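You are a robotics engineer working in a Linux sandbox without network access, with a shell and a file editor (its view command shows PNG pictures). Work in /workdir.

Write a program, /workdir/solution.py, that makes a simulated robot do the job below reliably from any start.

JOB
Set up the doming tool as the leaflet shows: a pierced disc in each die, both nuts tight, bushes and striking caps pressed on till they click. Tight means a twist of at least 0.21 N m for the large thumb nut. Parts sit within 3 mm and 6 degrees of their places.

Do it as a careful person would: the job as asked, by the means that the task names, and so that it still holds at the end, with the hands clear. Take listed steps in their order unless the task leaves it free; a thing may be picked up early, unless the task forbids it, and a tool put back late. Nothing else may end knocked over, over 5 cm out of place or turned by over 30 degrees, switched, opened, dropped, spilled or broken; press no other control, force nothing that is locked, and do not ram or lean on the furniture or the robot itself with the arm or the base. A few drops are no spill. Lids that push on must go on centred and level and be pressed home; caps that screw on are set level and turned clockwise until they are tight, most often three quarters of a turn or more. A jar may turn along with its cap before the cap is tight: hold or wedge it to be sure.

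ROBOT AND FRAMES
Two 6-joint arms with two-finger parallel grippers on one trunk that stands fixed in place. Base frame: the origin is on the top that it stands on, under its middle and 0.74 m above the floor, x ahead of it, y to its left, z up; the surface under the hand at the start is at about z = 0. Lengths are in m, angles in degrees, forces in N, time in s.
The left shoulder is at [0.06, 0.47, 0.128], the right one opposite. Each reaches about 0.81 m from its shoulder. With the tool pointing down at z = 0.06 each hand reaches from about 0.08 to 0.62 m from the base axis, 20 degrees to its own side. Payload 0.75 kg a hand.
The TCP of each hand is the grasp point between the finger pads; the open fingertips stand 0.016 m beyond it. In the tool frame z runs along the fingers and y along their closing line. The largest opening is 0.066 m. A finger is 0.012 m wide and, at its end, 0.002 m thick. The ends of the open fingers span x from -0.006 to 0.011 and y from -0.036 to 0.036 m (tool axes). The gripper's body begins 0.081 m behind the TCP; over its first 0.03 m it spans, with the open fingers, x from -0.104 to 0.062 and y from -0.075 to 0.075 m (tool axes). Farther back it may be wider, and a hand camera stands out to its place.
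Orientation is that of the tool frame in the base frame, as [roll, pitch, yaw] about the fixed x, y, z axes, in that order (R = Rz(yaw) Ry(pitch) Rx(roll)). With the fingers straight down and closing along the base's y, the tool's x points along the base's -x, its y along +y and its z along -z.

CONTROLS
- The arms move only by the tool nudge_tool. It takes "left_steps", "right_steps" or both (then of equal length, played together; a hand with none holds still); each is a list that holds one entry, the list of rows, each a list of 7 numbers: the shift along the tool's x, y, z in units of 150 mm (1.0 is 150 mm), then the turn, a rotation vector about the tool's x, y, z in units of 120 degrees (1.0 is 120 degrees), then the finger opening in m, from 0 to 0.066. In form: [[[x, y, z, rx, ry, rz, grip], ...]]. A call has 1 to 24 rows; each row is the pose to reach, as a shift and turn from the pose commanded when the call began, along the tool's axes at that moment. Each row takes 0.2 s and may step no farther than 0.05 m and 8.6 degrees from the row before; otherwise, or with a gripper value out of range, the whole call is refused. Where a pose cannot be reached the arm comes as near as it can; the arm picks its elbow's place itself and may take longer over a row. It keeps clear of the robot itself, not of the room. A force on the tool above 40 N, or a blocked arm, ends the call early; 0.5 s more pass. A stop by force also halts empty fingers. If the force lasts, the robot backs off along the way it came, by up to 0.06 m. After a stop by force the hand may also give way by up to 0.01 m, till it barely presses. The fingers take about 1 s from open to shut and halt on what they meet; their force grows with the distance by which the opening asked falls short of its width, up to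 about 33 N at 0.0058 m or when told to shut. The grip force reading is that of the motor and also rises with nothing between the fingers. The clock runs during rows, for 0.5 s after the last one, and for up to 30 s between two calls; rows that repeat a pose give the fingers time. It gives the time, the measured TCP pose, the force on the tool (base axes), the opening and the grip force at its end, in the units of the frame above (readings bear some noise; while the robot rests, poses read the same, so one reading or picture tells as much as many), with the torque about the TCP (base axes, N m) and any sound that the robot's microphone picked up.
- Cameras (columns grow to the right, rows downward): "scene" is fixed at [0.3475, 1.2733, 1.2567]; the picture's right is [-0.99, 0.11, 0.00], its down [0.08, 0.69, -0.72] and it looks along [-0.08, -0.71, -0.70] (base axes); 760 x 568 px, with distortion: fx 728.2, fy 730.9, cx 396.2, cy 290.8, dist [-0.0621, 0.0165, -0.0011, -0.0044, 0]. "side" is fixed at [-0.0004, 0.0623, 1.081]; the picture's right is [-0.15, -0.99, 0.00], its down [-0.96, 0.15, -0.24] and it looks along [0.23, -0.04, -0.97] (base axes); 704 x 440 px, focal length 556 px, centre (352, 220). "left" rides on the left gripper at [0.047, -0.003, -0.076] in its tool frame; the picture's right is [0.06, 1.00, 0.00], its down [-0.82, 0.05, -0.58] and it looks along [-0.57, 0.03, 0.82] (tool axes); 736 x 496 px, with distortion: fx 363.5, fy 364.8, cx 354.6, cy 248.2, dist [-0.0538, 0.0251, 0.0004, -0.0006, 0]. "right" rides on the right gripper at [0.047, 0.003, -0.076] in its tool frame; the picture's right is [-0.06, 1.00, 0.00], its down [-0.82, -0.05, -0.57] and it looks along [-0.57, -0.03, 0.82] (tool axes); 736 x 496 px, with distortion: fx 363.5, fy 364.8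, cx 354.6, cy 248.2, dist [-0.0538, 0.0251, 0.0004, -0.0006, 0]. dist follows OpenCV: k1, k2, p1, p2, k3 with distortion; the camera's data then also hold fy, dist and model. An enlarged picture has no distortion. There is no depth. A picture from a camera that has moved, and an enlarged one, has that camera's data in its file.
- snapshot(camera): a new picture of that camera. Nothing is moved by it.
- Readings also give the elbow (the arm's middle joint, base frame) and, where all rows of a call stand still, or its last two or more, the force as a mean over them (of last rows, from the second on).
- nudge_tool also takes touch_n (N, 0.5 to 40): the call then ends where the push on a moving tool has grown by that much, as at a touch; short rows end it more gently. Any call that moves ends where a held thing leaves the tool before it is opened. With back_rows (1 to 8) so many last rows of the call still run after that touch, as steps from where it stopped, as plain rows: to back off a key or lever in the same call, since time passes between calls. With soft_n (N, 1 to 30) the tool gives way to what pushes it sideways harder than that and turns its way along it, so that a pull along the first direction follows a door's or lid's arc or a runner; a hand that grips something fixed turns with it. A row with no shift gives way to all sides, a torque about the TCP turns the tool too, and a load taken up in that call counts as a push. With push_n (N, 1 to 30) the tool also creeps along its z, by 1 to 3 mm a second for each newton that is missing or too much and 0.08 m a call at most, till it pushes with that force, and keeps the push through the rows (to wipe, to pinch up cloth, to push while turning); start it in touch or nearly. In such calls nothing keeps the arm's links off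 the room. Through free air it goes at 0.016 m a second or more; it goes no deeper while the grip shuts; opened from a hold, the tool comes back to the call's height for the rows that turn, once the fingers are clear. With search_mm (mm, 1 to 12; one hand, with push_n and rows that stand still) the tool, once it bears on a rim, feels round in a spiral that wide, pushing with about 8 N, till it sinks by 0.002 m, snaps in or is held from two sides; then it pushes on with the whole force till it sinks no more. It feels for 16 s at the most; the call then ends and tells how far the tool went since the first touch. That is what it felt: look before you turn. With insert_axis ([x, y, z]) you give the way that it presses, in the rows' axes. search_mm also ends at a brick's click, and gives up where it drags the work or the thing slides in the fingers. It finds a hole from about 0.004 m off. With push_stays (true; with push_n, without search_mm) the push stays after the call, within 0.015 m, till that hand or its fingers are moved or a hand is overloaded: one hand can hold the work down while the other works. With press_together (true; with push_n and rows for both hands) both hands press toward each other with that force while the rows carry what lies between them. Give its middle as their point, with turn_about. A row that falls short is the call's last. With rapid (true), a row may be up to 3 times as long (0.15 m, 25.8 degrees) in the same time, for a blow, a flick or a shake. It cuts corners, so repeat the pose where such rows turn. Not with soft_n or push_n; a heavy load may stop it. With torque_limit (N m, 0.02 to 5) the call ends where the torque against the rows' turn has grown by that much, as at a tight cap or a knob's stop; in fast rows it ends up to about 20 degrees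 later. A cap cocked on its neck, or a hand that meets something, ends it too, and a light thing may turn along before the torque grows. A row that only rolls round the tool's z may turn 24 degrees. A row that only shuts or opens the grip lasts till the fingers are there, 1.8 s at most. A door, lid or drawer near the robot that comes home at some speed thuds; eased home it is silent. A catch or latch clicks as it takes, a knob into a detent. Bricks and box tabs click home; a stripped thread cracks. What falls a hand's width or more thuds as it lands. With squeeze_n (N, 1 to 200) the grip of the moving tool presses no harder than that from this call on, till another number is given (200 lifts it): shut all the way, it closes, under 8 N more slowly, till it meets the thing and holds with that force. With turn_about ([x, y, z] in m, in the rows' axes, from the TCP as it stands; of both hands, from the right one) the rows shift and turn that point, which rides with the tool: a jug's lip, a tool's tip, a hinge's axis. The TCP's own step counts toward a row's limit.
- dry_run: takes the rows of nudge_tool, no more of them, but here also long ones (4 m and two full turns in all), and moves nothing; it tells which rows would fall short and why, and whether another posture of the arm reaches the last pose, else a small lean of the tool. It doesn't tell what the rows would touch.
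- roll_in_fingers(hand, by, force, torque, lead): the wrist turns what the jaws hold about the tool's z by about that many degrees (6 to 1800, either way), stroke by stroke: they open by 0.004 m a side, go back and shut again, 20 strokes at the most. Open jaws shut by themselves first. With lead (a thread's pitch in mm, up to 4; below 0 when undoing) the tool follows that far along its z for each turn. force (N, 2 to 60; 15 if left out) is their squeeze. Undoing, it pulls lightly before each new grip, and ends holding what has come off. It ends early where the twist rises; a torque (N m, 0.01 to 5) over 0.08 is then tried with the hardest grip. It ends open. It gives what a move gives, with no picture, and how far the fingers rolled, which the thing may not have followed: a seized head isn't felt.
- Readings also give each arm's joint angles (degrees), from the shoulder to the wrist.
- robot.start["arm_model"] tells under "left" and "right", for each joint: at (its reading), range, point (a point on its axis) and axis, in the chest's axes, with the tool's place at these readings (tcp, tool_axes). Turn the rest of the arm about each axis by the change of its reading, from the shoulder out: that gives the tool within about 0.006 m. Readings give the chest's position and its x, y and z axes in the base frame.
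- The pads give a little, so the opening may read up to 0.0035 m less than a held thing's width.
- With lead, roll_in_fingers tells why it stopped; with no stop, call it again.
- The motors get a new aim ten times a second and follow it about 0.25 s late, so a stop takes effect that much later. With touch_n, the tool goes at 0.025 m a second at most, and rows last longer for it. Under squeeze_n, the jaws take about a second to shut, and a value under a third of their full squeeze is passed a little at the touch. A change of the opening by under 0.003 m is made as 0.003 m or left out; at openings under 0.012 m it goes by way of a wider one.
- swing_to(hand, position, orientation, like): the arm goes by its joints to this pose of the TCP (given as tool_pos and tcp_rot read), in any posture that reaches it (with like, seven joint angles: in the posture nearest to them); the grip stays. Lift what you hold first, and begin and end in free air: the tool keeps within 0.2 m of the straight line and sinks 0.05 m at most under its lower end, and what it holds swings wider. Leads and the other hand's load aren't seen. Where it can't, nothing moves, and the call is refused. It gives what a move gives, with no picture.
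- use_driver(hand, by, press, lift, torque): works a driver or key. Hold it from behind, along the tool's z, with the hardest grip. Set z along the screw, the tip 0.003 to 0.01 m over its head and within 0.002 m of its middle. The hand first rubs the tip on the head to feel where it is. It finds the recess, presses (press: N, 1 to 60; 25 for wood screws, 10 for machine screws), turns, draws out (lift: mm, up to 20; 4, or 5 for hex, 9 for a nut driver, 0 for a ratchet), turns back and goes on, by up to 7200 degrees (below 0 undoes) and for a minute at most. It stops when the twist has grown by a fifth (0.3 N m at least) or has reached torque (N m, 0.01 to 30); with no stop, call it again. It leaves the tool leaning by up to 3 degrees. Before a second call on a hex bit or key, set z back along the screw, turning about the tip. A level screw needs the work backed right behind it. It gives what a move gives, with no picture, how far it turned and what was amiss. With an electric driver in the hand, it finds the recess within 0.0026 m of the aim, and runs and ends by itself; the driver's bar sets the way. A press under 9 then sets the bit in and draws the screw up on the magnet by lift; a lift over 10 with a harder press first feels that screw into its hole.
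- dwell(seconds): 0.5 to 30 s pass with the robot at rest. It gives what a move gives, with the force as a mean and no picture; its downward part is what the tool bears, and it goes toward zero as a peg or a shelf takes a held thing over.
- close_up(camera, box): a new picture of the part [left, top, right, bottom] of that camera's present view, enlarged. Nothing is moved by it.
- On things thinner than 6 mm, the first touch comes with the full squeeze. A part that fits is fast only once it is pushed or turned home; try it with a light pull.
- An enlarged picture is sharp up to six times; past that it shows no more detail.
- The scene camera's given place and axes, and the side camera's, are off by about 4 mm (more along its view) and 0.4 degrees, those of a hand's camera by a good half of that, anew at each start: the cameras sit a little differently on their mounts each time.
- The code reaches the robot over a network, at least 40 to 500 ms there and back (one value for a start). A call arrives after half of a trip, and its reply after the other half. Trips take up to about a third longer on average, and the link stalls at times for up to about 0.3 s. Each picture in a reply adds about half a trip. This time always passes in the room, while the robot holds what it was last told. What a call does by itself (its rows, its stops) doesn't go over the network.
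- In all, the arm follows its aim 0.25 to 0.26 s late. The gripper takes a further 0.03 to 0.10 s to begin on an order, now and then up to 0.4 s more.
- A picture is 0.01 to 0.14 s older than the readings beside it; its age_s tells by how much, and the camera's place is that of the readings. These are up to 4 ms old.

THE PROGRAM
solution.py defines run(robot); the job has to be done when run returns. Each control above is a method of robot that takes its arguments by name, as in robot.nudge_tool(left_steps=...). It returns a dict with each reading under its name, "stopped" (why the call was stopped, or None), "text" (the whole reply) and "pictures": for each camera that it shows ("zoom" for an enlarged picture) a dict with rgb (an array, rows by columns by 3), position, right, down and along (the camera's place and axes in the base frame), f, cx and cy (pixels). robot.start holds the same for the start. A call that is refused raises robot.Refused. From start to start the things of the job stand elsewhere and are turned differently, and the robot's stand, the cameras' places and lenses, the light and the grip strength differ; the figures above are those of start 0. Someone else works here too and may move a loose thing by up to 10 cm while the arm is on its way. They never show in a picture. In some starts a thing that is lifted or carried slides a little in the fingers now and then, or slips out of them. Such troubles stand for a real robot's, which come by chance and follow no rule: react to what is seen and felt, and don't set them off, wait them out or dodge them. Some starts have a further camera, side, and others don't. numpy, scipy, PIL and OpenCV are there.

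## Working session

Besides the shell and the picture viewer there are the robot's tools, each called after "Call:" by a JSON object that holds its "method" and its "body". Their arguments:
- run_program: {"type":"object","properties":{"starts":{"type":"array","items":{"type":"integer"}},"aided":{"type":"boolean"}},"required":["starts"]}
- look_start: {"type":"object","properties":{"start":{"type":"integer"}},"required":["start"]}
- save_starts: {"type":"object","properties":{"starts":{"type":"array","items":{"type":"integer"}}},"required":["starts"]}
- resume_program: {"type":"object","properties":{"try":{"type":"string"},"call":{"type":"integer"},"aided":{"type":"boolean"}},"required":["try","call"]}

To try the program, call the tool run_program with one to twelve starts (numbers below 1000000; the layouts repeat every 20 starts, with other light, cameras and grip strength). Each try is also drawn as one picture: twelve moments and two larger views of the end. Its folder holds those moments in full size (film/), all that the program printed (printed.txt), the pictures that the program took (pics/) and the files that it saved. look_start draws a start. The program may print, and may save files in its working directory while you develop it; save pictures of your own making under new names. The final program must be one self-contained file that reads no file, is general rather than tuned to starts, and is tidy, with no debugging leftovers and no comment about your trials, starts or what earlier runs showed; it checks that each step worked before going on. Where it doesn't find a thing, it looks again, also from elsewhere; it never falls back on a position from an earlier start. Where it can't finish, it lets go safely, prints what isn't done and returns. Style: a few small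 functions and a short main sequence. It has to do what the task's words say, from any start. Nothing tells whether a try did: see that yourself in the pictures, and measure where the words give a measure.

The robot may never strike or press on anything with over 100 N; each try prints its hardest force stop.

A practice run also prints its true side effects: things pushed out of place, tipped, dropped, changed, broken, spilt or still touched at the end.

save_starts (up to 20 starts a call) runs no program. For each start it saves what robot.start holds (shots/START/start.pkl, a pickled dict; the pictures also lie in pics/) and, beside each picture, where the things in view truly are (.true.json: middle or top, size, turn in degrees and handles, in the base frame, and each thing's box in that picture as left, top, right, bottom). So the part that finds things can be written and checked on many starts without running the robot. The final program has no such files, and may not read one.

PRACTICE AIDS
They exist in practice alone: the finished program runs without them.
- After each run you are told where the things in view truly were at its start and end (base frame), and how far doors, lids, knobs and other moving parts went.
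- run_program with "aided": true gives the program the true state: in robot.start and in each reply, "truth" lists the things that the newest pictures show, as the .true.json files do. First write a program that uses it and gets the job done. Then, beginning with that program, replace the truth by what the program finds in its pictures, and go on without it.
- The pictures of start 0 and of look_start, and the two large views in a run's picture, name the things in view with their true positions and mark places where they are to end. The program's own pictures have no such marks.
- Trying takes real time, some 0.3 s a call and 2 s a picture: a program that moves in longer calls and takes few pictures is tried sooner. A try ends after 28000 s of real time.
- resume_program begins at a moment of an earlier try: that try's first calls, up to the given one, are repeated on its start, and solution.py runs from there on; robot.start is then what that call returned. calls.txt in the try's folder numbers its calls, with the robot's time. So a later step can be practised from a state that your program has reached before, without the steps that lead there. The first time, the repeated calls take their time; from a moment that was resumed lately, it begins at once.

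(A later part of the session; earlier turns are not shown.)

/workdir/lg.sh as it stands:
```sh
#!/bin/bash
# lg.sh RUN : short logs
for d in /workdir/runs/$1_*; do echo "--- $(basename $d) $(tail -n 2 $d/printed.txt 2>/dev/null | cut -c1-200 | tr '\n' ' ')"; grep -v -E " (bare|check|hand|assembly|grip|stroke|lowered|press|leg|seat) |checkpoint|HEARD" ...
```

```bash
cd /workdir; ./lg.sh 051 | head -150
```

```text
--- 051_start120 
   35   63s l  found
punch: it isn't where it should be
  671 1079s r  found
DONE
snaps 4 lowerings 21 stagings 3 slid 3
--- 051_start124 
   34   64s l  found
   STOP 66 nudge_tool stopped in row 5 (left hand): the held thing left the tool; the comman [0.4275, 0.0672, 0.0678] [-6.5, 7.8, -2.4] [49.3, 42.2, 0.0, 56.1, -4.6, 81.0
die: stopped in row 5 (left hand): the held thing left the tool; the commanded pose is now the measured one
   92  188s r  found
punch: it isn't where it should be
  737 1267s r  found
DONE
snaps 4 lowerings 20 stagings 3 slid 3
--- 051_start125 
   35   61s l  found
cap: it isn't where it should be
  710 1098s r  found
DONE
snaps 4 lowerings 18 stagings 0 slid 3
--- 051_start126 
   34   73s l  found
DONE
snaps 4 lowerings 19 stagings 1 slid 3
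--- 051_start127 
   35   65s l  found
   STOP 586 nudge_tool stopped in row 5 (right hand): the held thing left the tool; the comma [0.3866, -0.3062, 0.1614] [-0.8, -0.6, -1.1] [25.2, 3.4, 0.0, 98.8, 2.7, 79.
punch: stopped in row 5 (right hand): the held thing left the tool; the commanded pose is now the measured one
  610 1030s r  found
DONE
snaps 4 lowerings 19 stagings 1 slid 3
--- 051_start128 
   35   65s l  found
DONE
snaps 4 lowerings 19 stagings 1 slid 2
--- 051_start129 
   35   72s l  found
DONE
snaps 4 lowerings 18 stagings 0 slid 1
--- 051_start130 
   34   61s l  found
disc: it can't be set down as it is held
  159  256s l  found
DONE
snaps 4 lowerings 22 stagings 2 slid 1
--- 051_start131 
   34   59s l  found
   STOP 584 nudge_tool stopped in row 5 (right hand): the held thing left the tool; the comma [0.3493, -0.3711, 0.1387] [1.8, 0.6, 1.2] [20.5, -7.5, 0.0, 116.0, -2.7, 71.
bush: stopped in row 5 (right hand): the held thing left the tool; the commanded pose is now the measured one
  608  952s r  found
   STOP 617 nudge_tool stopped in row 4 (right hand): the held thing left the tool; the comma [0.3493, -0.3681, 0.1382] [0.2, -0.9, 0.5] [20.5, -7.8, 0.0, 116.4, -1.8, 70
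bush: stopped in row 4 (right hand): the held thing left the tool; the commanded pose is now the measured one
  641 1008s r  found
   STOP 722 nudge_tool stopped in row 5 (right hand): the held thing left the tool; the comma [0.4499, -0.1668, 0.0661] [0.0, 0.2, -0.3] [52.1, 47.4, 0.0, 58.0, -38.1, 99
punch: stopped in row 5 (right hand): the held thing left the tool; the commanded pose is now the measured one
  746 1157s r  found MISSING ['punch']
  759 1185s r  found MISSING ['punch']
  775 1223s l  found MISSING ['punch']
  791 1259s r  found MISSING ['punch']
  806 1294s l  found MISSING ['punch']
  822 1330s r  found MISSING ['punch']
  838 1367s l  found MISSING ['punch']
  854 1400s r  found MISSING ['punch']
punch: no part was found that the fingers can take
  877 1446s r  found MISSING ['punch']
  890 1473s r  found MISSING ['punch']
  906 1510s l  found
punch: no part was found that the fingers can take
  931 1562s r  found MISSING ['punch']
  944 1590s r  found MISSING ['punch']
  960 1627s l  found
punch: no part was found that the fingers can take
  985 1680s r  found MISSING ['punch']
  998 1708s r  found MISSING ['punch']
 1014 1745s l  found
punch: no part was found that the fingers can take
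 1039 1796s r  found MISSING ['punch']
 1052 1824s r  found MISSING ['punch']
 1068 1862s l  found MISSING ['punch']
 1084 1898s r  found MISSING ['punch']
 1099 1933s l  found MISSING ['punch']
 1115 1969s r  found MISSING ['punch']
 1131 2006s l  found MISSING ['punch']
 1147 2040s r  found MISSING ['punch']
punch: no part was found that the fingers can take
 1170 2085s r  found MISSING ['punch']
 1183 2112s r  found MISSING ['punch']
 1199 2150s l  found
punch: no part was found that the fingers can take
 1224 2203s r  found MISSING ['punch']
 1237 2231s r  found MISSING ['punch']
 1253 2268s l  found
punch: no part was found that the fingers can take
 1278 2321s r  found MISSING ['punch']
 1291 2348s r  found MISSING ['punch']
 1307 2386s l  found
punch: no part was found that the fingers can take
 1332 2438s r  found MISSING ['punch']
 1345 2466s r  found MISSING ['punch']
 1361 2504s l  found
punch: no part was found that the fingers can take
 1386 2558s r  found MISSING ['punch']
 1399 2588s r  found MISSING ['punch']
 1415 2626s l  found
punch: no part was found that the fingers can take
 1440 2678s r  found MISSING ['punch']
 1453 2706s r  found MISSING ['punch']
 1469 2744s l  found
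punch: no part was found that the fingers can take
GAVE UP gave up on a punch
snaps 2 lowerings 16 stagings 0 slid 2
--- 051_start135 
   34   60s l  found
nut: the fingers missed it
  523  819s r  found
DONE
snaps 4 lowerings 22 stagings 0 slid 1
--- 051_start140 
   35   60s l  found
sleeve: it isn't where it should be
  182  284s r  found
   STOP 313 nudge_tool stopped in row 5 (left hand): the held thing left the tool; the comman [0.2496, 0.3089, 0.1284] [0.8, -0.7, 0.5] [38.4, -17.0, 0.0, 127.4, 2.6, 70.
nut: stopped in row 5 (left hand): the held thing left the tool; the commanded pose is now the measured one
  336  505s l  found
punch: it can't be set down as it is held
punch: it isn't where it should be
  785 1201s r  found
punch: it isn't where it should be
  833 1285s r  found
DONE
snaps 4 lowerings 25 stagings 3 slid 3
--- 051_start154 
   35   62s l  found
   STOP 707 nudge_tool stopped in row 1 (right hand): the force on the tool passed its limit  [0.2128, -0.3044, 0.0312] [-0.6, -0.6, 2.7] [8.6, 8.1, 0.0, 143.0, 49.4, 68.
cap: stopped in row 1 (right hand): the force on the tool passed its limit at 46 N (the readings are from after the stop); the commanded pose is now the measured one
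  732 1176s r  found
DONE
snaps 4 lowerings 18 stagings 1 slid 1
```

```bash
cd /workdir; cat lg.sh seg.sh; ls; ls tries 2>/dev/null | tail -15; wc -l src/*
```

```text
#!/bin/bash
# lg.sh RUN : short logs
for d in /workdir/runs/$1_*; do echo "--- $(basename $d) $(tail -n 2 $d/printed.txt 2>/dev/null | cut -c1-200 | tr '\n' ' ')"; grep -v -E " (bare|check|hand|assembly|grip|stroke|lowered|press|leg|seat) |checkpoint|HEARD" $d/log.txt | sed -E 's/found .*MISSING/found MISSING/; s/found [a-z]{3}\[.*/found/' | cut -c1-${2:-170}; echo "snaps $(grep -c snap $d/log.txt) lowerings $(grep -c lowered $d/log.txt) stagings $(grep -c STAGE $d/log.txt) slid $(grep -c SLID $d/log.txt)"; done
#!/bin/bash
# seg.sh RUN a b [w]
awk -v a=$2 -v b=$3 '{if($1+0>0)n=$1+0} n>=a && n<=b' /workdir/runs/$1/log.txt | grep -v -E "checkpoint" | sed -E 's/ +[0-9]+s / /; s/bolster assembly/asm/; s/(found ).*MISSING/\1MISSING/' | cut -c1-${4:-200}
__pycache__
build.py
core.py
core0.py
dev
devlib.py
fitbase.py
fr.py
inhand.py
kin.py
lg.sh
lint.py
m.py
m2.py
mp.py
mv.py
old
ortho.py
pics
rp.py
runs
seg.sh
sheet.py
shots
solution.py
src
start0
sub.py
t0.py
t1.py
t10.py
t11.py
t12.py
t13.py
t14.py
t15.py
t16.py
t17.py
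t18.py
t2.py
t20.pkl
t20.py
t21.py
t22.py
t23.py
t24.py
t25.py
t26.py
t27.py
t28.py
t29.py
t3.py
t30.py
t31.py
t32.py
t33.py
t34.py
t35.py
t36.py
t37.py
t4.py
t5.py
t6.py
t7.py
t8.py
t9.py
tp.py
tq.py
truth.py
v
x1.py
x2.py
xlib.py
   67 src/10_geometry.py
  184 src/20_arm.py
  198 src/30_shapes.py
  177 src/40_vision.py
  148 src/50_calibrate.py
  224 src/60_find.py
  186 src/70_bench.py
  124 src/75_plan.py
  200 src/80_handle.py
  109 src/85_fasten.py
  129 src/90_main.py
 1746 total
```

```bash
cd /workdir; ./seg.sh 051_start131 690 760 220; cat src/80_handle.py
```

```text
  698 r  lowered  [1.1 -0.5 35.8]-4 [0.1 1.8 33.0]-1 [-0.1 2.0 30.6]-0 [0.2 2.2 29.5]15 [0.5 2.3 29.3]16 35.5
  701 r punch hand [-0.1 0.6 0.4][-0.3 -0.2 0.0] 1.21 1.21 
  701 r asm [-0.5 -0.1 -0.1][0.0 -0.0 -0.1] 0.68
  703 r punch hand [0.2 -0.2 -0.4][0.1 0.2 -0.0] 1.11 1.13 
  703 r asm [0.3 0.3 0.2][0.0 -0.0 0.0] 0.71
  711 r  lowered  [0.3 -0.5 35.9]-2 [0.2 -0.2 32.0]-0 [0.4 -0.0 29.8]1 [0.1 -0.5 16.8]-2 [-0.5 -0.9 2.4]-0 [-0.1 0.1 0.2]6 35.5
  715 r asm [-0.1 -0.3 0.2][0.0 -0.0 0.1] 0.67
  715 r punch seat [-0.7 -0.7 1.4][-0.4 0.8 -0.1] 1.47
  715 r  bare 0.06
  715 r  leg punch [439.4 -189.2 17.1] lean 90 tool 42 pitch 50 cost 5.4 
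  718 r punch check [0.6 -0.1 0.8][-0.5 -0.0 -1.1] 1.10
  721 r punch grip open 35.5 [-0.3 55.4 4.3]
   STOP 722 nudge_tool stopped in row 5 (right hand): the held thing left the tool; the comma [0.4499, -0.1668, 0.0661] [0.0, 0.2, -0.3] [52.1, 47.4, 0.0, 58.0, -38.1, 99.1, -29.2]
punch: stopped in row 5 (right hand): the held thing left the tool; the commanded pose is now the measured one
  739 r asm [-0.0 0.0 0.4][0.0 -0.0 0.0] 0.64
  746 r asm [0.0 -0.1 -0.1][-0.0 -0.0 0.0] 0.64
  746 r punch seat [0.4 -0.6 -0.3][-0.7 -1.2 0.1] 0.76
  746 r  bare 0.68
  746 r punch seat [-20.5 8.1 4.2][12.3 23.4 0.1] 0.79
  746 r  bare 0.72
  746 r  found MISSING ['punch']
  759 r asm [-0.3 -0.0 0.5][0.0 -0.0 -0.1] 0.66
  759 r  found MISSING ['punch']
# ---------------------------------------------------------------- handling

PAD = np.array([4, 0, 10]) * MM
# For each try at a seat: how far aside to aim, in mm along and across the fingers' line, and the force to give up at.
TRIES = [(0, 0, 6.5), (0, 0, 6.5), (1.3, 0, 8), (-1.3, 0, 8), (0, 1.3, 8), (0, -1.3, 8), (2.5, 0, 10), (-2.5, 0, 10),
         (0, 0, 14)]


def follow(bench, picture, part):
    """Correct the pose of a part that ought to be at or near its known place."""
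    seen = close_pose([picture], part.kind, [part.frame], box_of_shifts(7, 1), bench.things(part), spread(2, 1, 1.5, 2))
    note("check", bench.arm, part, seen.frame, seen.score)
    if seen.score < 0.75:
        raise Setback("it isn't where it should be")
    part.frame = levelled(seen)


def pick(bench, leg):
    """Grip the part as planned, after a close look, and lift it."""
    arm, part, grasp = leg.arm, leg.part, inv(leg.frame) @ leg.tool
    bench.use(arm)
    bench.tried.append(leg.tool)
    arm.grip, part.frame = open_for(part.kind), leg.frame
    bench.travel(leg.tool @ STANDOFF)
    bench.loose.remove(part)
    follow(bench, arm.look(), part)
    if part.frame[:3, 2] @ leg.frame[:3, 2] < 0:
        bench.loose.append(part)
        raise Setback("it lies the other way round")
    tool = part.frame @ grasp
    arm.move(tool @ pose(position=-0.02 * Z), shifted(tool, 0.007 * Z), step=0.012)
    arm.settle(tool[:3, 3], tolerance=1.2 * MM)
    if norm(np.maximum((arm.tool - tool)[:3, 3], [-1, -1, 0])) > 5 * MM:
        raise Setback("something is in the fingers' way")
    grasp, width = inv(part.frame) @ arm.tool, GRIPS[part.kind][0] * MM
    if lies_flat(bench, part):
        arm.bear_down(3)
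        arm.set_grip(width - 2.5 * MM)
    arm.set_grip(0, 4 if part.kind == "disc" else 200)
    note("grip", arm, part)
    if not -5 * MM < arm.opening - width < 2 * MM:
        raise Setback("the fingers missed it")
    arm.load = WEIGHT.get(part.kind, 0)
    arm.move(shifted(arm.tool, 0.03 * Z), step=0.01)
    bench.held, bench.tried = part, []
    bench.grasp = shifted(grasp, grasp[:3, 1] * (grasp[:3, 1] @ -grasp[:3, 3]))


def see_in_hand(bench, picture):
    """Correct the known grasp from the picture, allowing for a part that has slid or swung in the fingers."""
    part, tool, picture = bench.held, bench.arm.tool, picture.unmasked()
    if not bench.hand_is_full():
        raise Setback("it has slipped out")
    rivals, wide = [], range(-48, 49, 2) if part.kind == "plate" else range(-24, 25, 4)
    for swings, slides, doubt in (([0], [0], (1, 0.3, 0.4, 0.3, 0.8, 0.3)),
                                  (wide, range(-4, 11), (1.5, 0.5, 1.5, 1, 3, 1))):
        frames = [tool @ pose(turn(swing * DEG * Y), PAD) @ shifted(inv(bench.grasp), -PAD) for swing in swings]
        shifts = np.array([(x, 0, z) for x in range(-6, 7) for z in slides]) * MM @ tool[:3, :3].T
        doubt = np.kron(np.eye(2), tool[:3, :3]) * doubt * np.repeat([MM, DEG], 3)
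        rivals.append(close_pose([picture], part.kind, frames, shifts, (), doubt, 3))
    swing = norm(np.cross(*(rival.frame[:3, 2] for rival in rivals)))
    seen = rivals[int(rivals[1].score > 1.15 * rivals[0].score + 0.05 + 0.5 * swing)]
    note("hand", bench.arm, part, seen.frame, rivals)
    part.frame, bench.grasp = seen.frame, inv(seen.frame) @ tool


def raised(bench, goal):
    """The goal of the held part, raised as far as the fingertips need to clear what is under them."""
    tips = apply(goal @ bench.grasp, np.vstack(both_fingers(FINGER_EDGE[1:3], bench.arm.opening)) * MM)
    points = tips + np.arange(-0.5, 10, 0.5)[:, None, None] * MM * Z
    gaps = np.minimum(distance(points, [body for thing in bench.assembly for body in thing.solid]), points[..., 2])
    return shifted(goal, (gaps.min(1) < 0).sum() * 0.5 * MM * Z * (goal[2, 2] > 0.9))


def stance(bench, goal, rise):
    """The best pose of the tool for holding its part at the goal."""
    _, tool = best_stance(bench, bench.arm, bench.held, goal, bench.grasp, rise)
    if tool is None:
        raise Setback("it can't be set down as it is held")
    return tool


def aligned(bench, goal, tool):
    """The tool's pose that holds its part at the goal, turned as nearly like this pose as may be."""
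    across = goal[:3, :3].T @ tool[:3, 1]
    spin = np.arctan2(across[1], across[0]) - np.arctan2(bench.grasp[1, 1], bench.grasp[0, 1])
    if bench.held.kind == "plate":
        spin = np.pi * round(spin / np.pi)
    return goal @ pose(turn(spin * Z)) @ bench.grasp


def line_up(bench, find_goal, entry):
    """Hold the part just over its goal, and correct by sight till two looks agree. Returns the goal."""
    arm, tool = bench.arm, stance(bench, raised(bench, find_goal(None)), entry + 0.01)
    overhead = (entry + 0.016 + DROOP.get(bench.held.kind, 0)) * Z
    bench.travel(shifted(tool, overhead))
    for looks in range(5):
        picture, before = arm.look(), tool
        see_in_hand(bench, picture)
        goal = raised(bench, find_goal(picture))
        tool = aligned(bench, goal, tool)
        change = norm((tool - before)[:3, 3]) + 0.04 * norm((tool - before)[:3, 2])
        if looks and change < 2 * MM:
            break
        if change > 8 * MM:
            tool = stance(bench, goal, entry + 0.01)
            bench.travel(shifted(tool, overhead))
        else:
            arm.move(shifted(tool, (entry + 0.008) * Z), step=0.006)
    return goal


def lower(bench, place, entry, force=6.5):
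    """Let the held part down, gently where it enters. Returns how far above its place it comes to a stop."""
    arm, foot = bench.arm, inv(bench.grasp)[:3, 3]
    arm.settle(place + (entry + 0.003) * Z, foot)
    height, stalls = (apply(arm.tool, foot) - place)[2], 0
    while height > (2 if stalls else 0.5) * MM and not (stalls > 2 or stalls and arm.force[2] + arm.load > force):
        note("lower", arm, None, place, foot)
        step = (4 + 3 * stalls) * MM if height > entry - 4 * MM or stalls else 14 * MM
        arm.creep(place + max(height - step, -(1 + 3 * stalls) * MM) * Z, foot, free=False)
        before, height = height, (apply(arm.tool, foot) - place)[2]
        stalls = stalls + 1 if before - height < MM else 0
    note("lowered", arm, None, place, foot)
    return height


def release(bench):
    """Take the load off the hand, open it and draw it back."""
    arm, tool = bench.arm, bench.arm.tool
    bench.held, arm.load = None, 0
    arm.move(tool, free=False)
    arm.set_grip(arm.opening + 0.012)
    arm.move(within_reach(arm, tool @ STANDOFF), step=0.015)


def set_down(bench, goal):
    """Leave the held part on the table at this pose, and see where it comes to rest."""
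    part = bench.held
    lower(bench, line_up(bench, lambda picture: goal, 0)[:3, 3], 0)
    release(bench)
    part.frame = goal
    follow(bench, bench.arm.look(), part)
    bench.loose.append(part)


def insert(bench, step, x):
    """Bring the held part down into its seat, with a new look and a slightly other aim if it stays on the rim."""
    def find_goal(picture):
        if picture and not bench.see_assembly([picture]):
            bench.look_again(bench.assembly[0].frame[1, 3])
        return bench.place(x, step.release)

    entry = (step.entry - step.release) * MM
    for along, across, force in TRIES:
        place, line = line_up(bench, find_goal, entry)[:3, 3], bench.arm.tool[:3, 1]
        if lower(bench, place + (along * np.cross(line, Z) + across * line) * MM, entry, force) < step.leeway * MM:
            if not entry:
                bench.arm.settle(place, inv(bench.grasp)[:3, 3], 1.2 * MM)
            return
    raise Setback("it doesn't go in")


def is_there(bench, pictures, part):
    """Whether the pictures bear out a part at its seat, and don't show the edges that it would hide."""
    frame, bare, count = bench.assembly[0].frame, 0, 40
    for picture in pictures:
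        points, tangents = picture.outline(Group(bench.assembly), frame, bench.loose)
        covered, seen = hidden(picture.camera[:3, 3], apply(frame, points), [part]), inv(picture.camera) @ frame
        if covered.any() and part.kind != "disc":
            bare += picture.edge_score(apply(seen, points[covered]), tangents[covered] @ seen[:3, :3].T, [ORIGIN])[0]
            count += covered.sum()
    note("bare", bench.arm, None, None, bare / count)
    return part.score > 0.7 and bare < 0.45 * count


def check_seat(bench, pictures, step, x):
    """Add a part to the assembly if these close pictures show it in its seat."""
    bench.see_assembly(pictures, behind=[Thing(step.kind, bench.place(x, step.seat))])
    frames = [bench.place(x, step.seat - share * step.travel) for share in np.linspace(0, 1, 1 + int(step.travel))]
    seen = close_pose(pictures, step.kind, frames, box_of_shifts(3, 1), bench.things(), spread(1, 1, 1.5, 1))
    frame = min(frames, key=lambda frame: norm((seen.frame - frame)[:3, 3]))
    off, play = (seen.frame - frame)[:3, 3], (5 if step.kind == "nut" else 1.8) * MM
    note("seat", bench.arm, Thing(step.kind, frames[0]), seen.frame, seen.score)
    in_place = norm(off[:2]) < play and abs(off[2]) < 2.5 * MM and tilt(seen.frame) < 5 * DEG
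    if in_place and is_there(bench, pictures, seen):
        bench.assembly.append(Thing(step.kind, frame))
        return bench.assembly[-1]


def find_askew(bench, pictures, step, x):
    """A part that these close pictures show caught at or over its seat, if any."""
    seat, middle = bench.place(x, step.seat), pose(position=SHAPES[step.kind].middle)
    frames = [nudged(seat @ middle, np.r_[ORIGIN, lean * DEG / MM]) @ inv(middle) for lean in box_of_shifts(24, 12)]
    shifts = box_of_shifts(9, 3, np.arange(0, step.entry - step.seat + 3, 3))
    rivals = (close_pose(pictures, step.kind, frames, shifts, bench.things(), spread(3, 3, 5, 2), 5),
              close_pose(pictures, step.kind, [seat], box_of_shifts(4, 1), bench.things(), spread(1, 1, 1.5, 1)))
    seen = max(rivals, key=lambda rival: rival.score)
    note("seat", bench.arm, Thing(step.kind, seat), seen.frame, seen.score)
    return seen if is_there(bench, pictures, seen) else None
```

```bash
cd /workdir; cat src/70_bench.py src/75_plan.py src/90_main.py
```

```text
# ---------------------------------------------------------------- the bench

# Places from which a hand looks at a strip of the table: x, y from the strip's middle, z, heading and pitch.
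VIEWS = [(0.20, 0, 0.23, 0, -10), (0.31, 0.11, 0.23, -90, -8), (0.38, 0, 0.24, -165, -10),
         (0.29, -0.14, 0.21, -88, -5), (0.21, -0.17, 0.21, 5, -10), (0.32, -0.13, 0.22, 75, -8)]
FIXTURES = {
    "left board": [("disc stand", 5, 0), ("disc stand", 5, 75), ("washer stand", -60, -30), ("washer stand", -60, 85),
                   ("sleeve peg", 5, -78), ("sleeve peg", -55, -78), ("nut peg", -102, -50), ("nut peg", -102, 45)],
    "right board": [("holder", 88, 0), ("holder", 88, 85)],
}
PLATE_ON_RAILS = pose(position=np.array([0, -85, 21]) * MM)
# How far the end of a long part may drop, if it swings in the fingers.
DROOP = {"plate": 0.04}
PARTS = {"plate": 1, "sleeve": 2, "bush": 2, "cap": 2, "nut": 2, "die": 2, "punch": 2, "disc": 2, "washer": 2}


class Bench:
    """The arms and all that is known of the things before them."""

    def __init__(self, robot):
        self.arms = [Arm(robot, "left"), Arm(robot, "right")]
        self.fixed, self.loose, self.assembly, self.tried = [], [], [], []
        self.held = self.grasp = None

    def things(self, *leave_out):
        return [thing for thing in self.assembly + self.fixed + self.loose if thing not in leave_out]

    def missing(self, kind):
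        return PARTS[kind] - sum(thing.kind == kind for thing in self.things() + [self.held] * bool(self.held))

    def hand_is_full(self):
        width = GRIPS[self.held.kind][0] * MM if self.held else np.inf
        return self.arm.opening > 0.7 * width and "left the tool" not in self.arm.stopped

    def place(self, x, height):
        """The pose of a seat, given in mm on the bolster."""
        return self.assembly[0].frame @ pose(position=np.array([x, 0, height]) * MM)

    @property
    def far_edge(self):
        return self.fixed[0].frame[0, 3] + 0.125

    @property
    def surroundings(self):
        """Bodies to keep out of: the leaflet, what stands behind it, the camera's column and the arms' bases."""
        slope = pose(turn(29 * DEG * Y), [self.far_edge + 0.01, 0, 0]) @ pose(position=0.5 * X)
        return [(slope, 0.5, 1, 0.5, 0), (pose(position=[self.far_edge + 0.575, 0, 0]), 0.5, 1, 1, 0),
                (pose(position=[0, -0.03, 0]), 0.01, 0.08, 1, 0.05),
                *[(pose(position=arm.shoulder * [1, 1, 0]), 0, 0, 0.09, 0.117) for arm in self.arms]]

    def obstacles(self, place, *leave_out):
        """The bodies that a hand at this place could meet."""
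        near = [thing for thing in self.things(*leave_out) if norm(thing.middle - place) < 0.18 + thing.shape.extent]
        return [body for thing in near for body in thing.solid] + self.surroundings

    def use(self, arm):
        """Give the room over the table to this arm, and park the other."""
        if arm is not self.arm:
            self.park()
            self.arm = arm

    def park(self):
        self.travel(pose(hand_axes(0), [0.28, 0.56 * self.arm.sign, 0.22]))

    def travel(self, goal):
        """Carry the hand, and what it holds, over all that stands on the way to this pose."""
        arm, start = self.arm, self.arm.tool
        way = np.linspace(start[:2, 3], goal[:2, 3], 12)
        tops = [apply(body[0], body[3] * Z)[2] + (body[4] if abs(body[0][2, 2]) < 0.9 else 0)
                for thing in self.things() for body in thing.solid
                if norm(way - body[0][:2, 3], axis=1).min() < 0.15 + body[1]]
        points, level = hand_points(arm.opening)[0], max(tops + [0.04]) + 0.02
        if self.held:
            points = np.vstack([points, apply(inv(self.grasp), self.held.shape.edges[0])])
            level += DROOP.get(self.held.kind, 0)
        ends = [shifted(end, max(0, level - apply(end, points)[:, 2].min()) * Z) for end in (start, goal)]
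        inward = [shifted(end, min(0, self.far_edge - 0.08 - end[0, 3]) * X) if self.fixed else end for end in ends]
        arm.move(*[within_reach(arm, stop) for stop in (ends[0], *inward, ends[1])])
        arm.move(goal, step=0.015)

    def look_round(self, middle):
        """Pictures from all sides of the strip of the table about this y."""
        arm, pictures = self.arm, []
        for x, y, z, heading, pitch in VIEWS:
            view = pose(hand_axes(heading * DEG * arm.sign, pitch * DEG), [x, middle + y * arm.sign, z])
            (arm.move if pictures else self.travel)(within_reach(arm, view))
            pictures.append(arm.look())
            if self.held:
                pictures[-1].clear = pictures[-1].without([Thing(self.held.kind, arm.tool @ inv(self.grasp))])
        return pictures

    def survey(self):
        """Find the boards and the bolster, from other places if need be, and then the parts."""
        for aside in 0, 0.04, -0.04:
            with suppress(Setback):
                return self.search(self.find_landmarks(aside))
        raise Setback("the boards and the bolster weren't found")

    def find_landmarks(self, aside):
        """Look at both boards and the bolster, and calibrate the arms on them. Returns the pictures."""
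        found, pictures = {}, []
        for arm in self.arms[::-1]:
            arm.offset, arm.mount = np.zeros(6), arm.given_mount
            self.use(arm)
            arm.move(pose(hand_axes(0), [0.3, 0.275 * arm.sign - 0.045 + aside, 0.27]))
            own = [arm.look()]
            learn_table_colour(arm, own)
            board = find_slab(own, arm.side + " board", np.sort(arm.sign * np.array([0.1, 0.46])), [0])
            own += self.look_round(board.frame[1, 3] + aside)
            found[arm] = calibrate_arm(arm, own)
            pictures += own
        (left, bolster), (right, _) = landmarks = [found[arm] for arm in self.arms]
        join_arms(self.arms, landmarks, pictures)
        if calibrate_joints(pictures, [left, right, bolster], (4, 3, 2)) < 0.52:
            raise Setback("the pictures don't agree")
        self.assembly = [bolster]
        self.fixed = [left, right] + [Thing(kind, board.frame @ pose(position=np.array([x, y, 9]) * MM))
                                      for board in (left, right) for kind, x, y in FIXTURES[board.kind]]
        return pictures

    def look_again(self, y):
        """New pictures of the strip of the table about this y, with the assembly found in them anew."""
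        if not self.held:
            self.use(self.arms[int(y < (self.fixed[0].frame[1, 3] + self.fixed[1].frame[1, 3]) / 2)])
            self.arm.grip = WIDE_OPEN
        pictures = self.look_round(y)
        if abs(self.assembly[0].frame[1, 3] - y) < 0.15 and not self.see_assembly(pictures):
            plated = any(thing.kind == "plate" for thing in self.assembly)
            slab = find_slab(pictures, "plate" if plated else "bolster", (y - 0.2, y + 0.2),
                             np.arange(0, 180, 3) * DEG, 0.06 * plated).frame
            half_turn = pose(turn(np.pi * Z * (slab[:3, 0] @ self.assembly[0].frame[:3, 0] < 0)), -0.06 * plated * Z)
            if not self.see_assembly(pictures, slab @ half_turn) and self.held:
                raise Setback("the bolster isn't where it was")
        return pictures

    def see_assembly(self, pictures, guess=None, behind=()):
        """Move the known assembly to where the pictures show it, behind these things. False if they don't."""
        group = Group([thing for thing in self.assembly if thing.kind != "disc" and thing not in behind])
        frame, others = self.assembly[0].frame, self.loose + [self.held] * bool(self.held) + list(behind)
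        seen, shifts = frame if guess is None else guess, box_of_shifts(6, 1)
        seen = shifted(seen, shifts[scan(pictures, group, seen, shifts, others).argmax()])
        if guess is not None:
            seen, _ = fit(pictures, group, seen, spread(5, 0.3, 0.02, 3), others, (10, 6, 4))
        for reaches in (4, 3), (2, 1.5):
            seen, share = fit(pictures, group, seen, spread(1, 0.3, 0.02, 0.2), others, reaches)
        note("assembly", self.arm, self.assembly[0], seen, share)
        if share < np.interp(norm((seen - frame)[:3, 3]), [MM, 4 * MM], [0.38, 0.48]):
            return False
        for thing in self.assembly:
            thing.frame = seen @ inv(frame) @ thing.frame
        return True

    def forget_moved(self, pictures):
        """Forget the loose parts that these pictures should show and don't."""
        for part in list(self.loose):
            near = [picture for picture in pictures if picture.nearness(part.middle) > 2.5]
            seen = best_pose(near, part.kind, [part.frame], box_of_shifts(4, 2), self.things(part))
            if len(near) > 1 and seen.score < 0.6:
                self.loose.remove(part)

    def search(self, pictures):
        """Add the missing parts that the pictures show."""
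        left, right = self.fixed[:2]
        area = (0.07, self.far_edge + 0.025), (right.frame[1, 3] - 0.28, left.frame[1, 3] + 0.26)
        for kind in filter(self.missing, PARTS):
            if kind == "plate":
                found = find_plate(pictures, area[1])
            else:
                found = find_parts(pictures, kind, self.missing(kind), self.things(), area)
            self.loose += [part for part in found if self.is_new(part, pictures)][:self.missing(kind)]
        note("found", self.arm, None)

    def is_new(self, part, pictures):
        """Whether a find is seen from two sides, and is neither a known part nor a drawing in the leaflet."""
        known = self.loose + [thing for thing in self.assembly if thing.kind == part.kind]
        return (sum(picture.in_view(part.middle[None])[0] for picture in pictures) > 1
                and distance(part.middle, [body for thing in known for body in thing.solid]) > 3 * MM
                and distance(part.middle, self.surroundings) > 0.7 * part.shape.radius)


def within_reach(arm, tool):
    """This pose, drawn toward the shoulder or pushed from it as far as the arm needs."""
    inward = unit((arm.shoulder - tool[:3, 3]) * [1, 1, 0])
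    options = [shifted(tool, step * inward) for step in sorted(np.arange(-20, 61) * 0.004, key=abs)]
    return next((option for option in options if arm.margin(option) > -2 * DEG), tool)
# ---------------------------------------------------------------- choosing grasps

# Width, height of the grip above the part's foot, and how far the fingertips reach past it, in mm.
GRIPS = {"die": (55.8, 19, 9), "disc": (40.9, 0.5, 2.5), "sleeve": (23.4, 27, 8), "plate": (57.7, 5, 11),
         "washer": (23.4, 2, 7), "nut": (29.4, 9, 7), "bush": (52.8, 16.5, 4), "punch": (36.1, 48, 8),
         "cap": (38, 8.5, 5)}
WEIGHT = {"die": 4, "punch": 4, "plate": 1.5}
FINGER_LEVELS = [(16, -1.1, 8.8), (10, -3, 11), (2, -6, 13.5), (-8, -10, 16), (-20, -15, 18), (-32, -20, 20),
                 (-45, -25, 23), (-58, -31, 32)]
DETOUR = 2.5
STANDOFF = pose(position=-0.045 * Z)
Leg = namedtuple("Leg", "cost arm part frame tool goal", defaults=(np.inf, None, None, None, None, None))


def hand_points(opening):
    """Points on the hand in the tool's frame, and the room that each of them needs."""
    finger = np.array([(x, y, z) for z, low, high in FINGER_LEVELS for x in np.linspace(low, high, 3)
                       for y in (0, min(26, 2.4 + 0.42 * (16 - z)))])
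    boxes = [((-25, 0, 25), np.linspace(-77, 77, 7), (-81, -110)), ((43, 62), (-10, 10), (-81, -102)),
             ((-110, -85, -60), (-30, 0, 30), (-100, -145)), ((-30, 30), (-30, 30), (-140, -170, -200))]
    body = [np.stack(np.meshgrid(*box), -1).reshape(-1, 3) for box in boxes]
    points = np.vstack([*both_fingers(finger, opening), *body]) * MM
    return points, np.interp(points[:, 2], [-0.08, 0.016], [0.008, 0])


def open_for(kind):
    return min(WIDE_OPEN, (GRIPS[kind][0] + 14) * MM)


def lies_flat(bench, part):
    """Whether a thin part lies on something so broad that the fingertips can't reach under its rim."""
    below = part.middle + round_edge(0, part.shape.radius + MM, -part.shape.height / 2 - 2 * MM, (0, 0))[0]
    covered = np.minimum(distance(below, bench.obstacles(part.middle, part)), below[:, 2]) < MM
    return part.kind in FLAT + ("plate",) and covered.mean() > 0.7


def grasps(bench, part, frame):
    """Poses of the tool in the part's frame, for each pitch that may serve as the part lies."""
    _, height, depth = GRIPS[part.kind]
    lean = np.arccos(np.clip(frame[2, 2], -1, 1)) / DEG
    pitches = [pitch for pitch in range(-140, 141, 10) if abs(abs(pitch) - lean) <= (40 if lean < 20 else 56)]
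    pad = np.array([4, 0, 16 - (height - 1.5 if lies_flat(bench, part) else depth)]) * MM
    return [pose(hand_axes(0, pitch * DEG), height * MM * Z) @ pose(position=-pad) for pitch in pitches]


def best_stance(bench, arm, part, frame, grasp, rise):
    """The cost and the tool's pose of the best way to hold the part at this pose, with `rise` of room above it."""
    spins = np.arange(0, 360, 180 if part.kind == "plate" else 15) * DEG
    options = []
    for tool in (frame @ pose(spin) @ grasp for spin in turn(spins[:, None] * Z)):
        if tool[2, 2] < -np.cos(58 * DEG) and abs(tool[2, 1]) < 0.45 and arm.margin(tool) > 0:
            stops = tool, tool @ STANDOFF, shifted(tool, rise * Z)
            margin = min(map(arm.margin, stops))
            cost = ((tilt(tool) / (30 * DEG)) ** 2 + 8 * tool[2, 1] ** 2 + 1.5 * max(0, 1 - margin / (18 * DEG)) ** 2
                    + 0.3 * (arm.inverse(tool)[5] / np.pi) ** 2
                    + 1.5 * sum(norm((tool - tried) * [1, 1, 1, 25]) < 0.7 for tried in bench.tried))
            options += [(cost, stops)] * int(margin > 0)
    points, room = hand_points(open_for(part.kind))
    bodies, chosen = bench.obstacles(frame[:3, 3], part), (np.inf, None)
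    for cost, stops in sorted(options, key=lambda option: option[0]):
        if cost < chosen[0]:
            cloud = np.array([apply(stop, points) for stop in stops])
            gap = np.minimum(distance(cloud, bodies), cloud[..., 2] + MM) - room
            cost += 2 * np.clip(1 - gap[:, room > MM].min() / (8 * MM), 0, 1) ** 2 + 4 * max(0, -gap.min() / MM)
            if cost < chosen[0] and gap.min() > -3 * MM:
                chosen = cost, stops[0]
    return chosen


def ways_to_pick(bench, part):
    """The grasps that can take the part as it lies, best first. Heavy parts are hard to lift at full stretch."""
    ways, frames = [], [part.frame]
    if part.kind in REVERSIBLE:
        frames = [frame for frame in part.either_way_up if frame[2, 2] > -0.6]
    for arm, frame in product(bench.arms, frames):
        for grasp in grasps(bench, part, frame):
            cost, tool = best_stance(bench, arm, part, frame, grasp, 0.03)
            if tool is not None:
                strain = WEIGHT.get(part.kind, 0) * max(0, norm(tool[:2, 3] - arm.shoulder[:2]) - 0.6) / 0.04
                ways.append(Leg(cost + strain, arm, part, frame, tool))
    return sorted(ways, key=lambda way: way.cost)


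def best_leg(bench, ways, goal, rise):
    """Of these ways to pick a part, the best one for setting it down at the goal."""
    chosen = Leg()
    for way in ways:
        if way.cost < chosen.cost:
            cost = way.cost + best_stance(bench, way.arm, way.part, goal, inv(way.frame) @ way.tool, rise)[0]
            chosen = way._replace(cost=cost, goal=goal) if cost < chosen.cost else chosen
    return chosen


def resting_places(bench, part, lying):
    """Poses in which the part can be left on clear table, those first that both arms reach best."""
    if part.kind == "plate":
        return [bench.fixed[1].frame @ PLATE_ON_RAILS]
    spots = table_grid((0.12, bench.far_edge - 0.04), (-0.4, 0.4), 0.006, 0.02).reshape(-1, 3)
    room = distance(spots, [body for thing in bench.things(part) for body in thing.solid] + bench.surroundings)
    room -= part.shape.extent
    cost = np.max([norm(spots - arm.shoulder, axis=1) for arm in bench.arms], 0) - 2 * np.minimum(room, 0.035)
    chosen, frames = [], []
    for spot in spots[room > 0.005][np.argsort(cost[room > 0.005])] * [1, 1, 0]:
        if len(chosen) < 5 and all(norm(spot - other) > 0.04 for other in chosen):
            chosen.append(spot)
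            frames += [pose(position=spot)] * (part.kind != "punch")
            frames += [with_axis(part.shape, unit((arm.shoulder - spot) * [1, 1, 0]), spot + part.shape.radius * Z)
                       for arm in bench.arms if lying]
    return frames


def plan(bench, part, seat, rise):
    """The next leg of the part's way to its seat: straight there, or to a place where it can be gripped anew."""
    ways, frame = ways_to_pick(bench, part), part.frame
    chosen = best_leg(bench, ways, seat, rise)
    for goal in resting_places(bench, part, frame[2, 2] < 0.7 and part.kind not in FLAT):
        if ways and chosen.cost > DETOUR + ways[0].cost:
            leg = best_leg(bench, ways, goal, 0.03)
            if leg.cost + DETOUR < chosen.cost:
                part.frame = goal
                onward = min(best_leg(bench, ways_to_pick(bench, part), seat, rise).cost, 30 - 10 * goal[2, 2])
                part.frame = frame
                chosen = min(chosen, leg._replace(cost=leg.cost + DETOUR + onward), key=lambda each: each.cost)
    return chosen
# ---------------------------------------------------------------- the job

# In the leaflet's order. In mm on the bolster: the seats' x; the height of the part's foot where it enters and where it
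# is let go; how much higher it may be let go; the height at which it then sits; how much farther fastening takes it.
Step = namedtuple("Step", "kind xs entry release leeway seat travel fasten", defaults=(0, None))
STEPS = [Step("die", (36, -36), 23.5, 17.5, 3.5, 17.5),
         Step("disc", (36, -36), 51.2, 51.2, 3.5, 45.8),
         Step("sleeve", (98, -98), 91, 17.5, 12, 17.5),
         Step("plate", (0,), 91, 59.7, 4.5, 59.7),
         Step("washer", (98, -98), 91, 76, 6, 69.7),
         Step("nut", (98, -98), 91, 80.7, 5, 80.7, 7, tighten),
         Step("bush", (36, -36), 69.7, 61.3, 4, 61.3, 1, press),
         Step("punch", (36, -36), 82, 46.4, 8, 46.4),
         Step("cap", (36, -36), 116.1, 111, 3.5, 109.5, 1.5, press)]


def find_one(bench, kind):
    """The loose parts of this kind, after searching the table strip by strip if none is known."""
    left, right = (board.frame[1, 3] for board in bench.fixed[:2])
    for share in 0.5, 0, 1, 0.25, 0.75, -0.25, 1.25, None:
        parts = [part for part in bench.loose if part.kind == kind]
        if parts or share is None:
            return parts
        bench.search(bench.look_again(left + share * (right - left)))


def carry(bench, step, x):
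    """Take a part one leg toward its seat. Returns the part once it sits there."""
    seat, rise = bench.place(x, step.release), (step.entry - step.release + 12) * MM
    parts = find_one(bench, step.kind)
    in_the_way = [part for part in parts if norm(part.middle[:2] - seat[:2, 3]) < 2 * part.shape.radius]
    legs = [plan(bench, part, seat, rise) for part in in_the_way or parts]
    leg = min(legs, key=lambda each: each.cost, default=Leg())
    note("leg", leg.arm, leg, seat)
    if not leg.arm:
        bench.loose = [part for part in bench.loose if part.kind != step.kind]
        raise Setback("no part was found that the fingers can take")
    pick(bench, leg)
    if leg.goal is not seat:
        return set_down(bench, leg.goal)
    for arm in bench.arms:
        arm.heard = ""
    insert(bench, step, x)
    release(bench)
    part = check_seat(bench, [bench.arm.look()], step, x) or inspect_seat(bench, step, x)
    if not part:
        raise Setback("it doesn't sit in its seat")
    return part


def inspect_seat(bench, step, x):
    """Look at a seat closely from two sides. Returns the part if it sits there; notes one that is caught askew."""
    over = bench.place(x, step.entry + 30)[:3, 3] + SHAPES[step.kind].height * Z
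    for nudges_left in 3, 2, 1, 0:
        pictures = [hover_upright(bench, over, wrist * DEG, WIDE_OPEN).look() for wrist in (-60, 60)]
        part = check_seat(bench, pictures, step, x)
        askew = not part and find_askew(bench, pictures, step, x)
        if not (nudges_left and askew and askew.kind == "disc" and askew.lowest < (DIE_TOP + 3) * MM):
            break
        centre_disc(bench, x)
    bench.loose += [askew] if askew else []
    return part


def free_hand(bench):
    """Leave on the table what the hand still holds, upright if it can be; or else just open the hand."""
    arm, part, options = bench.arm, bench.held, []
    if bench.hand_is_full():
        for place in resting_places(bench, part, part.kind not in FLAT):
            as_held = pose(hand_axes(arm.inverse(place)[0]), place[:3, 3]) @ inv(bench.grasp)
            for goal in place, shifted(as_held, (0.002 - Thing(part.kind, as_held).lowest) * Z):
                cost = best_stance(bench, arm, part, raised(bench, goal), bench.grasp, 0.03)[0] - 5 * goal[2, 2]
                options.append((cost + 8 * (np.sin(2 * tilt(goal)) > 0.02), goal))
        set_down(bench, min(options, key=lambda pair: pair[0])[1])
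    else:
        release(bench)


def recover(bench, step, x):
    """Take stock about the place where the hand met trouble. Returns the part if it sits in its seat after all."""
    y = bench.arm.tool[1, 3]
    free_hand(bench)
    pictures = bench.look_again(y)
    bench.forget_moved(pictures)
    part = bench.missing(step.kind) and inspect_seat(bench, step, x)
    bench.search(pictures)
    return part


def install(bench, step, x):
    """Seat and fasten one part, taking stock and trying anew after each setback."""
    part, trouble = None, None
    for _ in range(12):
        try:
            part = recover(bench, step, x) if trouble else None
            trouble, part = None, part or carry(bench, step, x)
            if part and step.fasten:
                step.fasten(bench, part, bench.place(x, step.seat - step.travel))
                part.frame = bench.place(x, step.seat - step.travel)
            if part:
                return
        except Setback as setback:
            print(f"{step.kind}: {setback}")
            bench.assembly = [thing for thing in bench.assembly if thing is not part]
            trouble = setback
    raise Setback(f"gave up on a {step.kind}")


def withdraw(bench):
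    """Let go of what the hand holds and take it clear of the work, whatever has gone wrong before."""
    for action in free_hand, release:
        with suppress(Exception):
            if bench.held:
                action(bench)
    with suppress(Setback):
        bench.park()


def run(robot):
    bench = Bench(robot)
    to_do = [(step, x) for step in STEPS for x in step.xs]
    try:
        bench.survey()
        while to_do:
            install(bench, *to_do[0])
            to_do.pop(0)
    except Exception as reason:
        print(f"Stopped: {reason}. Not done:", ", ".join(step.kind for step, _ in to_do))
    withdraw(bench)
```

```bash
cd /workdir; ls runs/051_start131/pics | awk -F_ '$1+0>=715 && $1+0<=910' | tr '\n' ' '; cat mp.py; python3 mp.py 051_start131:716-746 -c4 -w480
```

```text
719_right.json 719_right.png 722_right.json 722_right.png 734_right.json 734_right.png 742_right.json 742_right.png 744_right.json 744_right.png 757_right.json 757_right.png 759_right.json 759_right.png 771_right.json 771_right.png 774_right.json 774_right.png 779_scene.json 779_scene.png 785_right.json 785_right.png 787_right.json 787_right.png 789_right.json 789_right.png 791_right.json 791_right.png 793_right.json 793_right.png 795_right.json 795_right.png 799_right.json 799_right.png 802_right.json 802_right.png 805_right.json 805_right.png 807_right.json 807_right.png 810_right.json 810_right.png 812_right.json 812_right.png 814_right.json 814_right.png 816_right.json 816_right.png 822_left.json 822_left.png 824_left.json 824_left.png 826_left.json 826_left.png 828_left.json 828_left.png 830_left.json 830_left.png 832_left.json 832_left.png 839_right.json 839_right.png 841_right.json 841_right.png 843_right.json 843_right.png 845_right.json 845_right.png 847_right.json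 847_right.png 849_right.json 849_right.png 854_left.json 854_left.png 856_left.json 856_left.png 858_left.json 858_left.png 860_left.json 860_left.png 862_left.json 862_left.png 864_left.json 864_left.png 871_right.json 871_right.png 873_right.json 873_right.png 875_right.json 875_right.png 877_right.json 877_right.png 879_right.json 879_right.png 881_right.json 881_right.png 887_left.json 887_left.png 889_left.json 889_left.png 891_left.json 891_left.png 893_left.json 893_left.png 895_left.json 895_left.png 897_left.json 897_left.png 904_right.json 904_right.png 906_right.json 906_right.png 908_right.json 908_right.png 910_right.json 910_right.png import sys,glob,cv2,numpy as np,os
from rp import snaps
# mp.py run:call,call or run:lo-hi : montage of the program's raw pictures
w=int(([a[2:] for a in sys.argv if a.startswith('-w')] or [400])[0]); cols=int(([a[2:] for a in sys.argv if a.startswith('-c')] or [4])[0]); O=[]
for a in sys.argv[1:]:
    if ':' in a:
        run,ns=a.split(':'); S=snaps(run)
        for n in ns.split(','):
            lo,hi=map(int,(n.split('-')*2)[:2])
            for k in S:
                if lo<=k<=hi:
                    o=cv2.imread(S[k]); o=(255*(o/255.)**.75).astype(np.uint8)
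                    if '-z' in sys.argv: o=o[:320,128:608]
                    o=cv2.resize(o,(w,w*2//3),interpolation=cv2.INTER_AREA); cv2.putText(o,str(k),(5,16),0,0.55,(0,255,255),1,cv2.LINE_AA); O.append(o)
while len(O)%cols: O.append(np.zeros_like(O[0]))
cv2.imwrite('/workdir/v/a.png',np.vstack([np.hstack(O[i:i+cols]) for i in range(0,len(O),cols)])); print(len(O))
12
```

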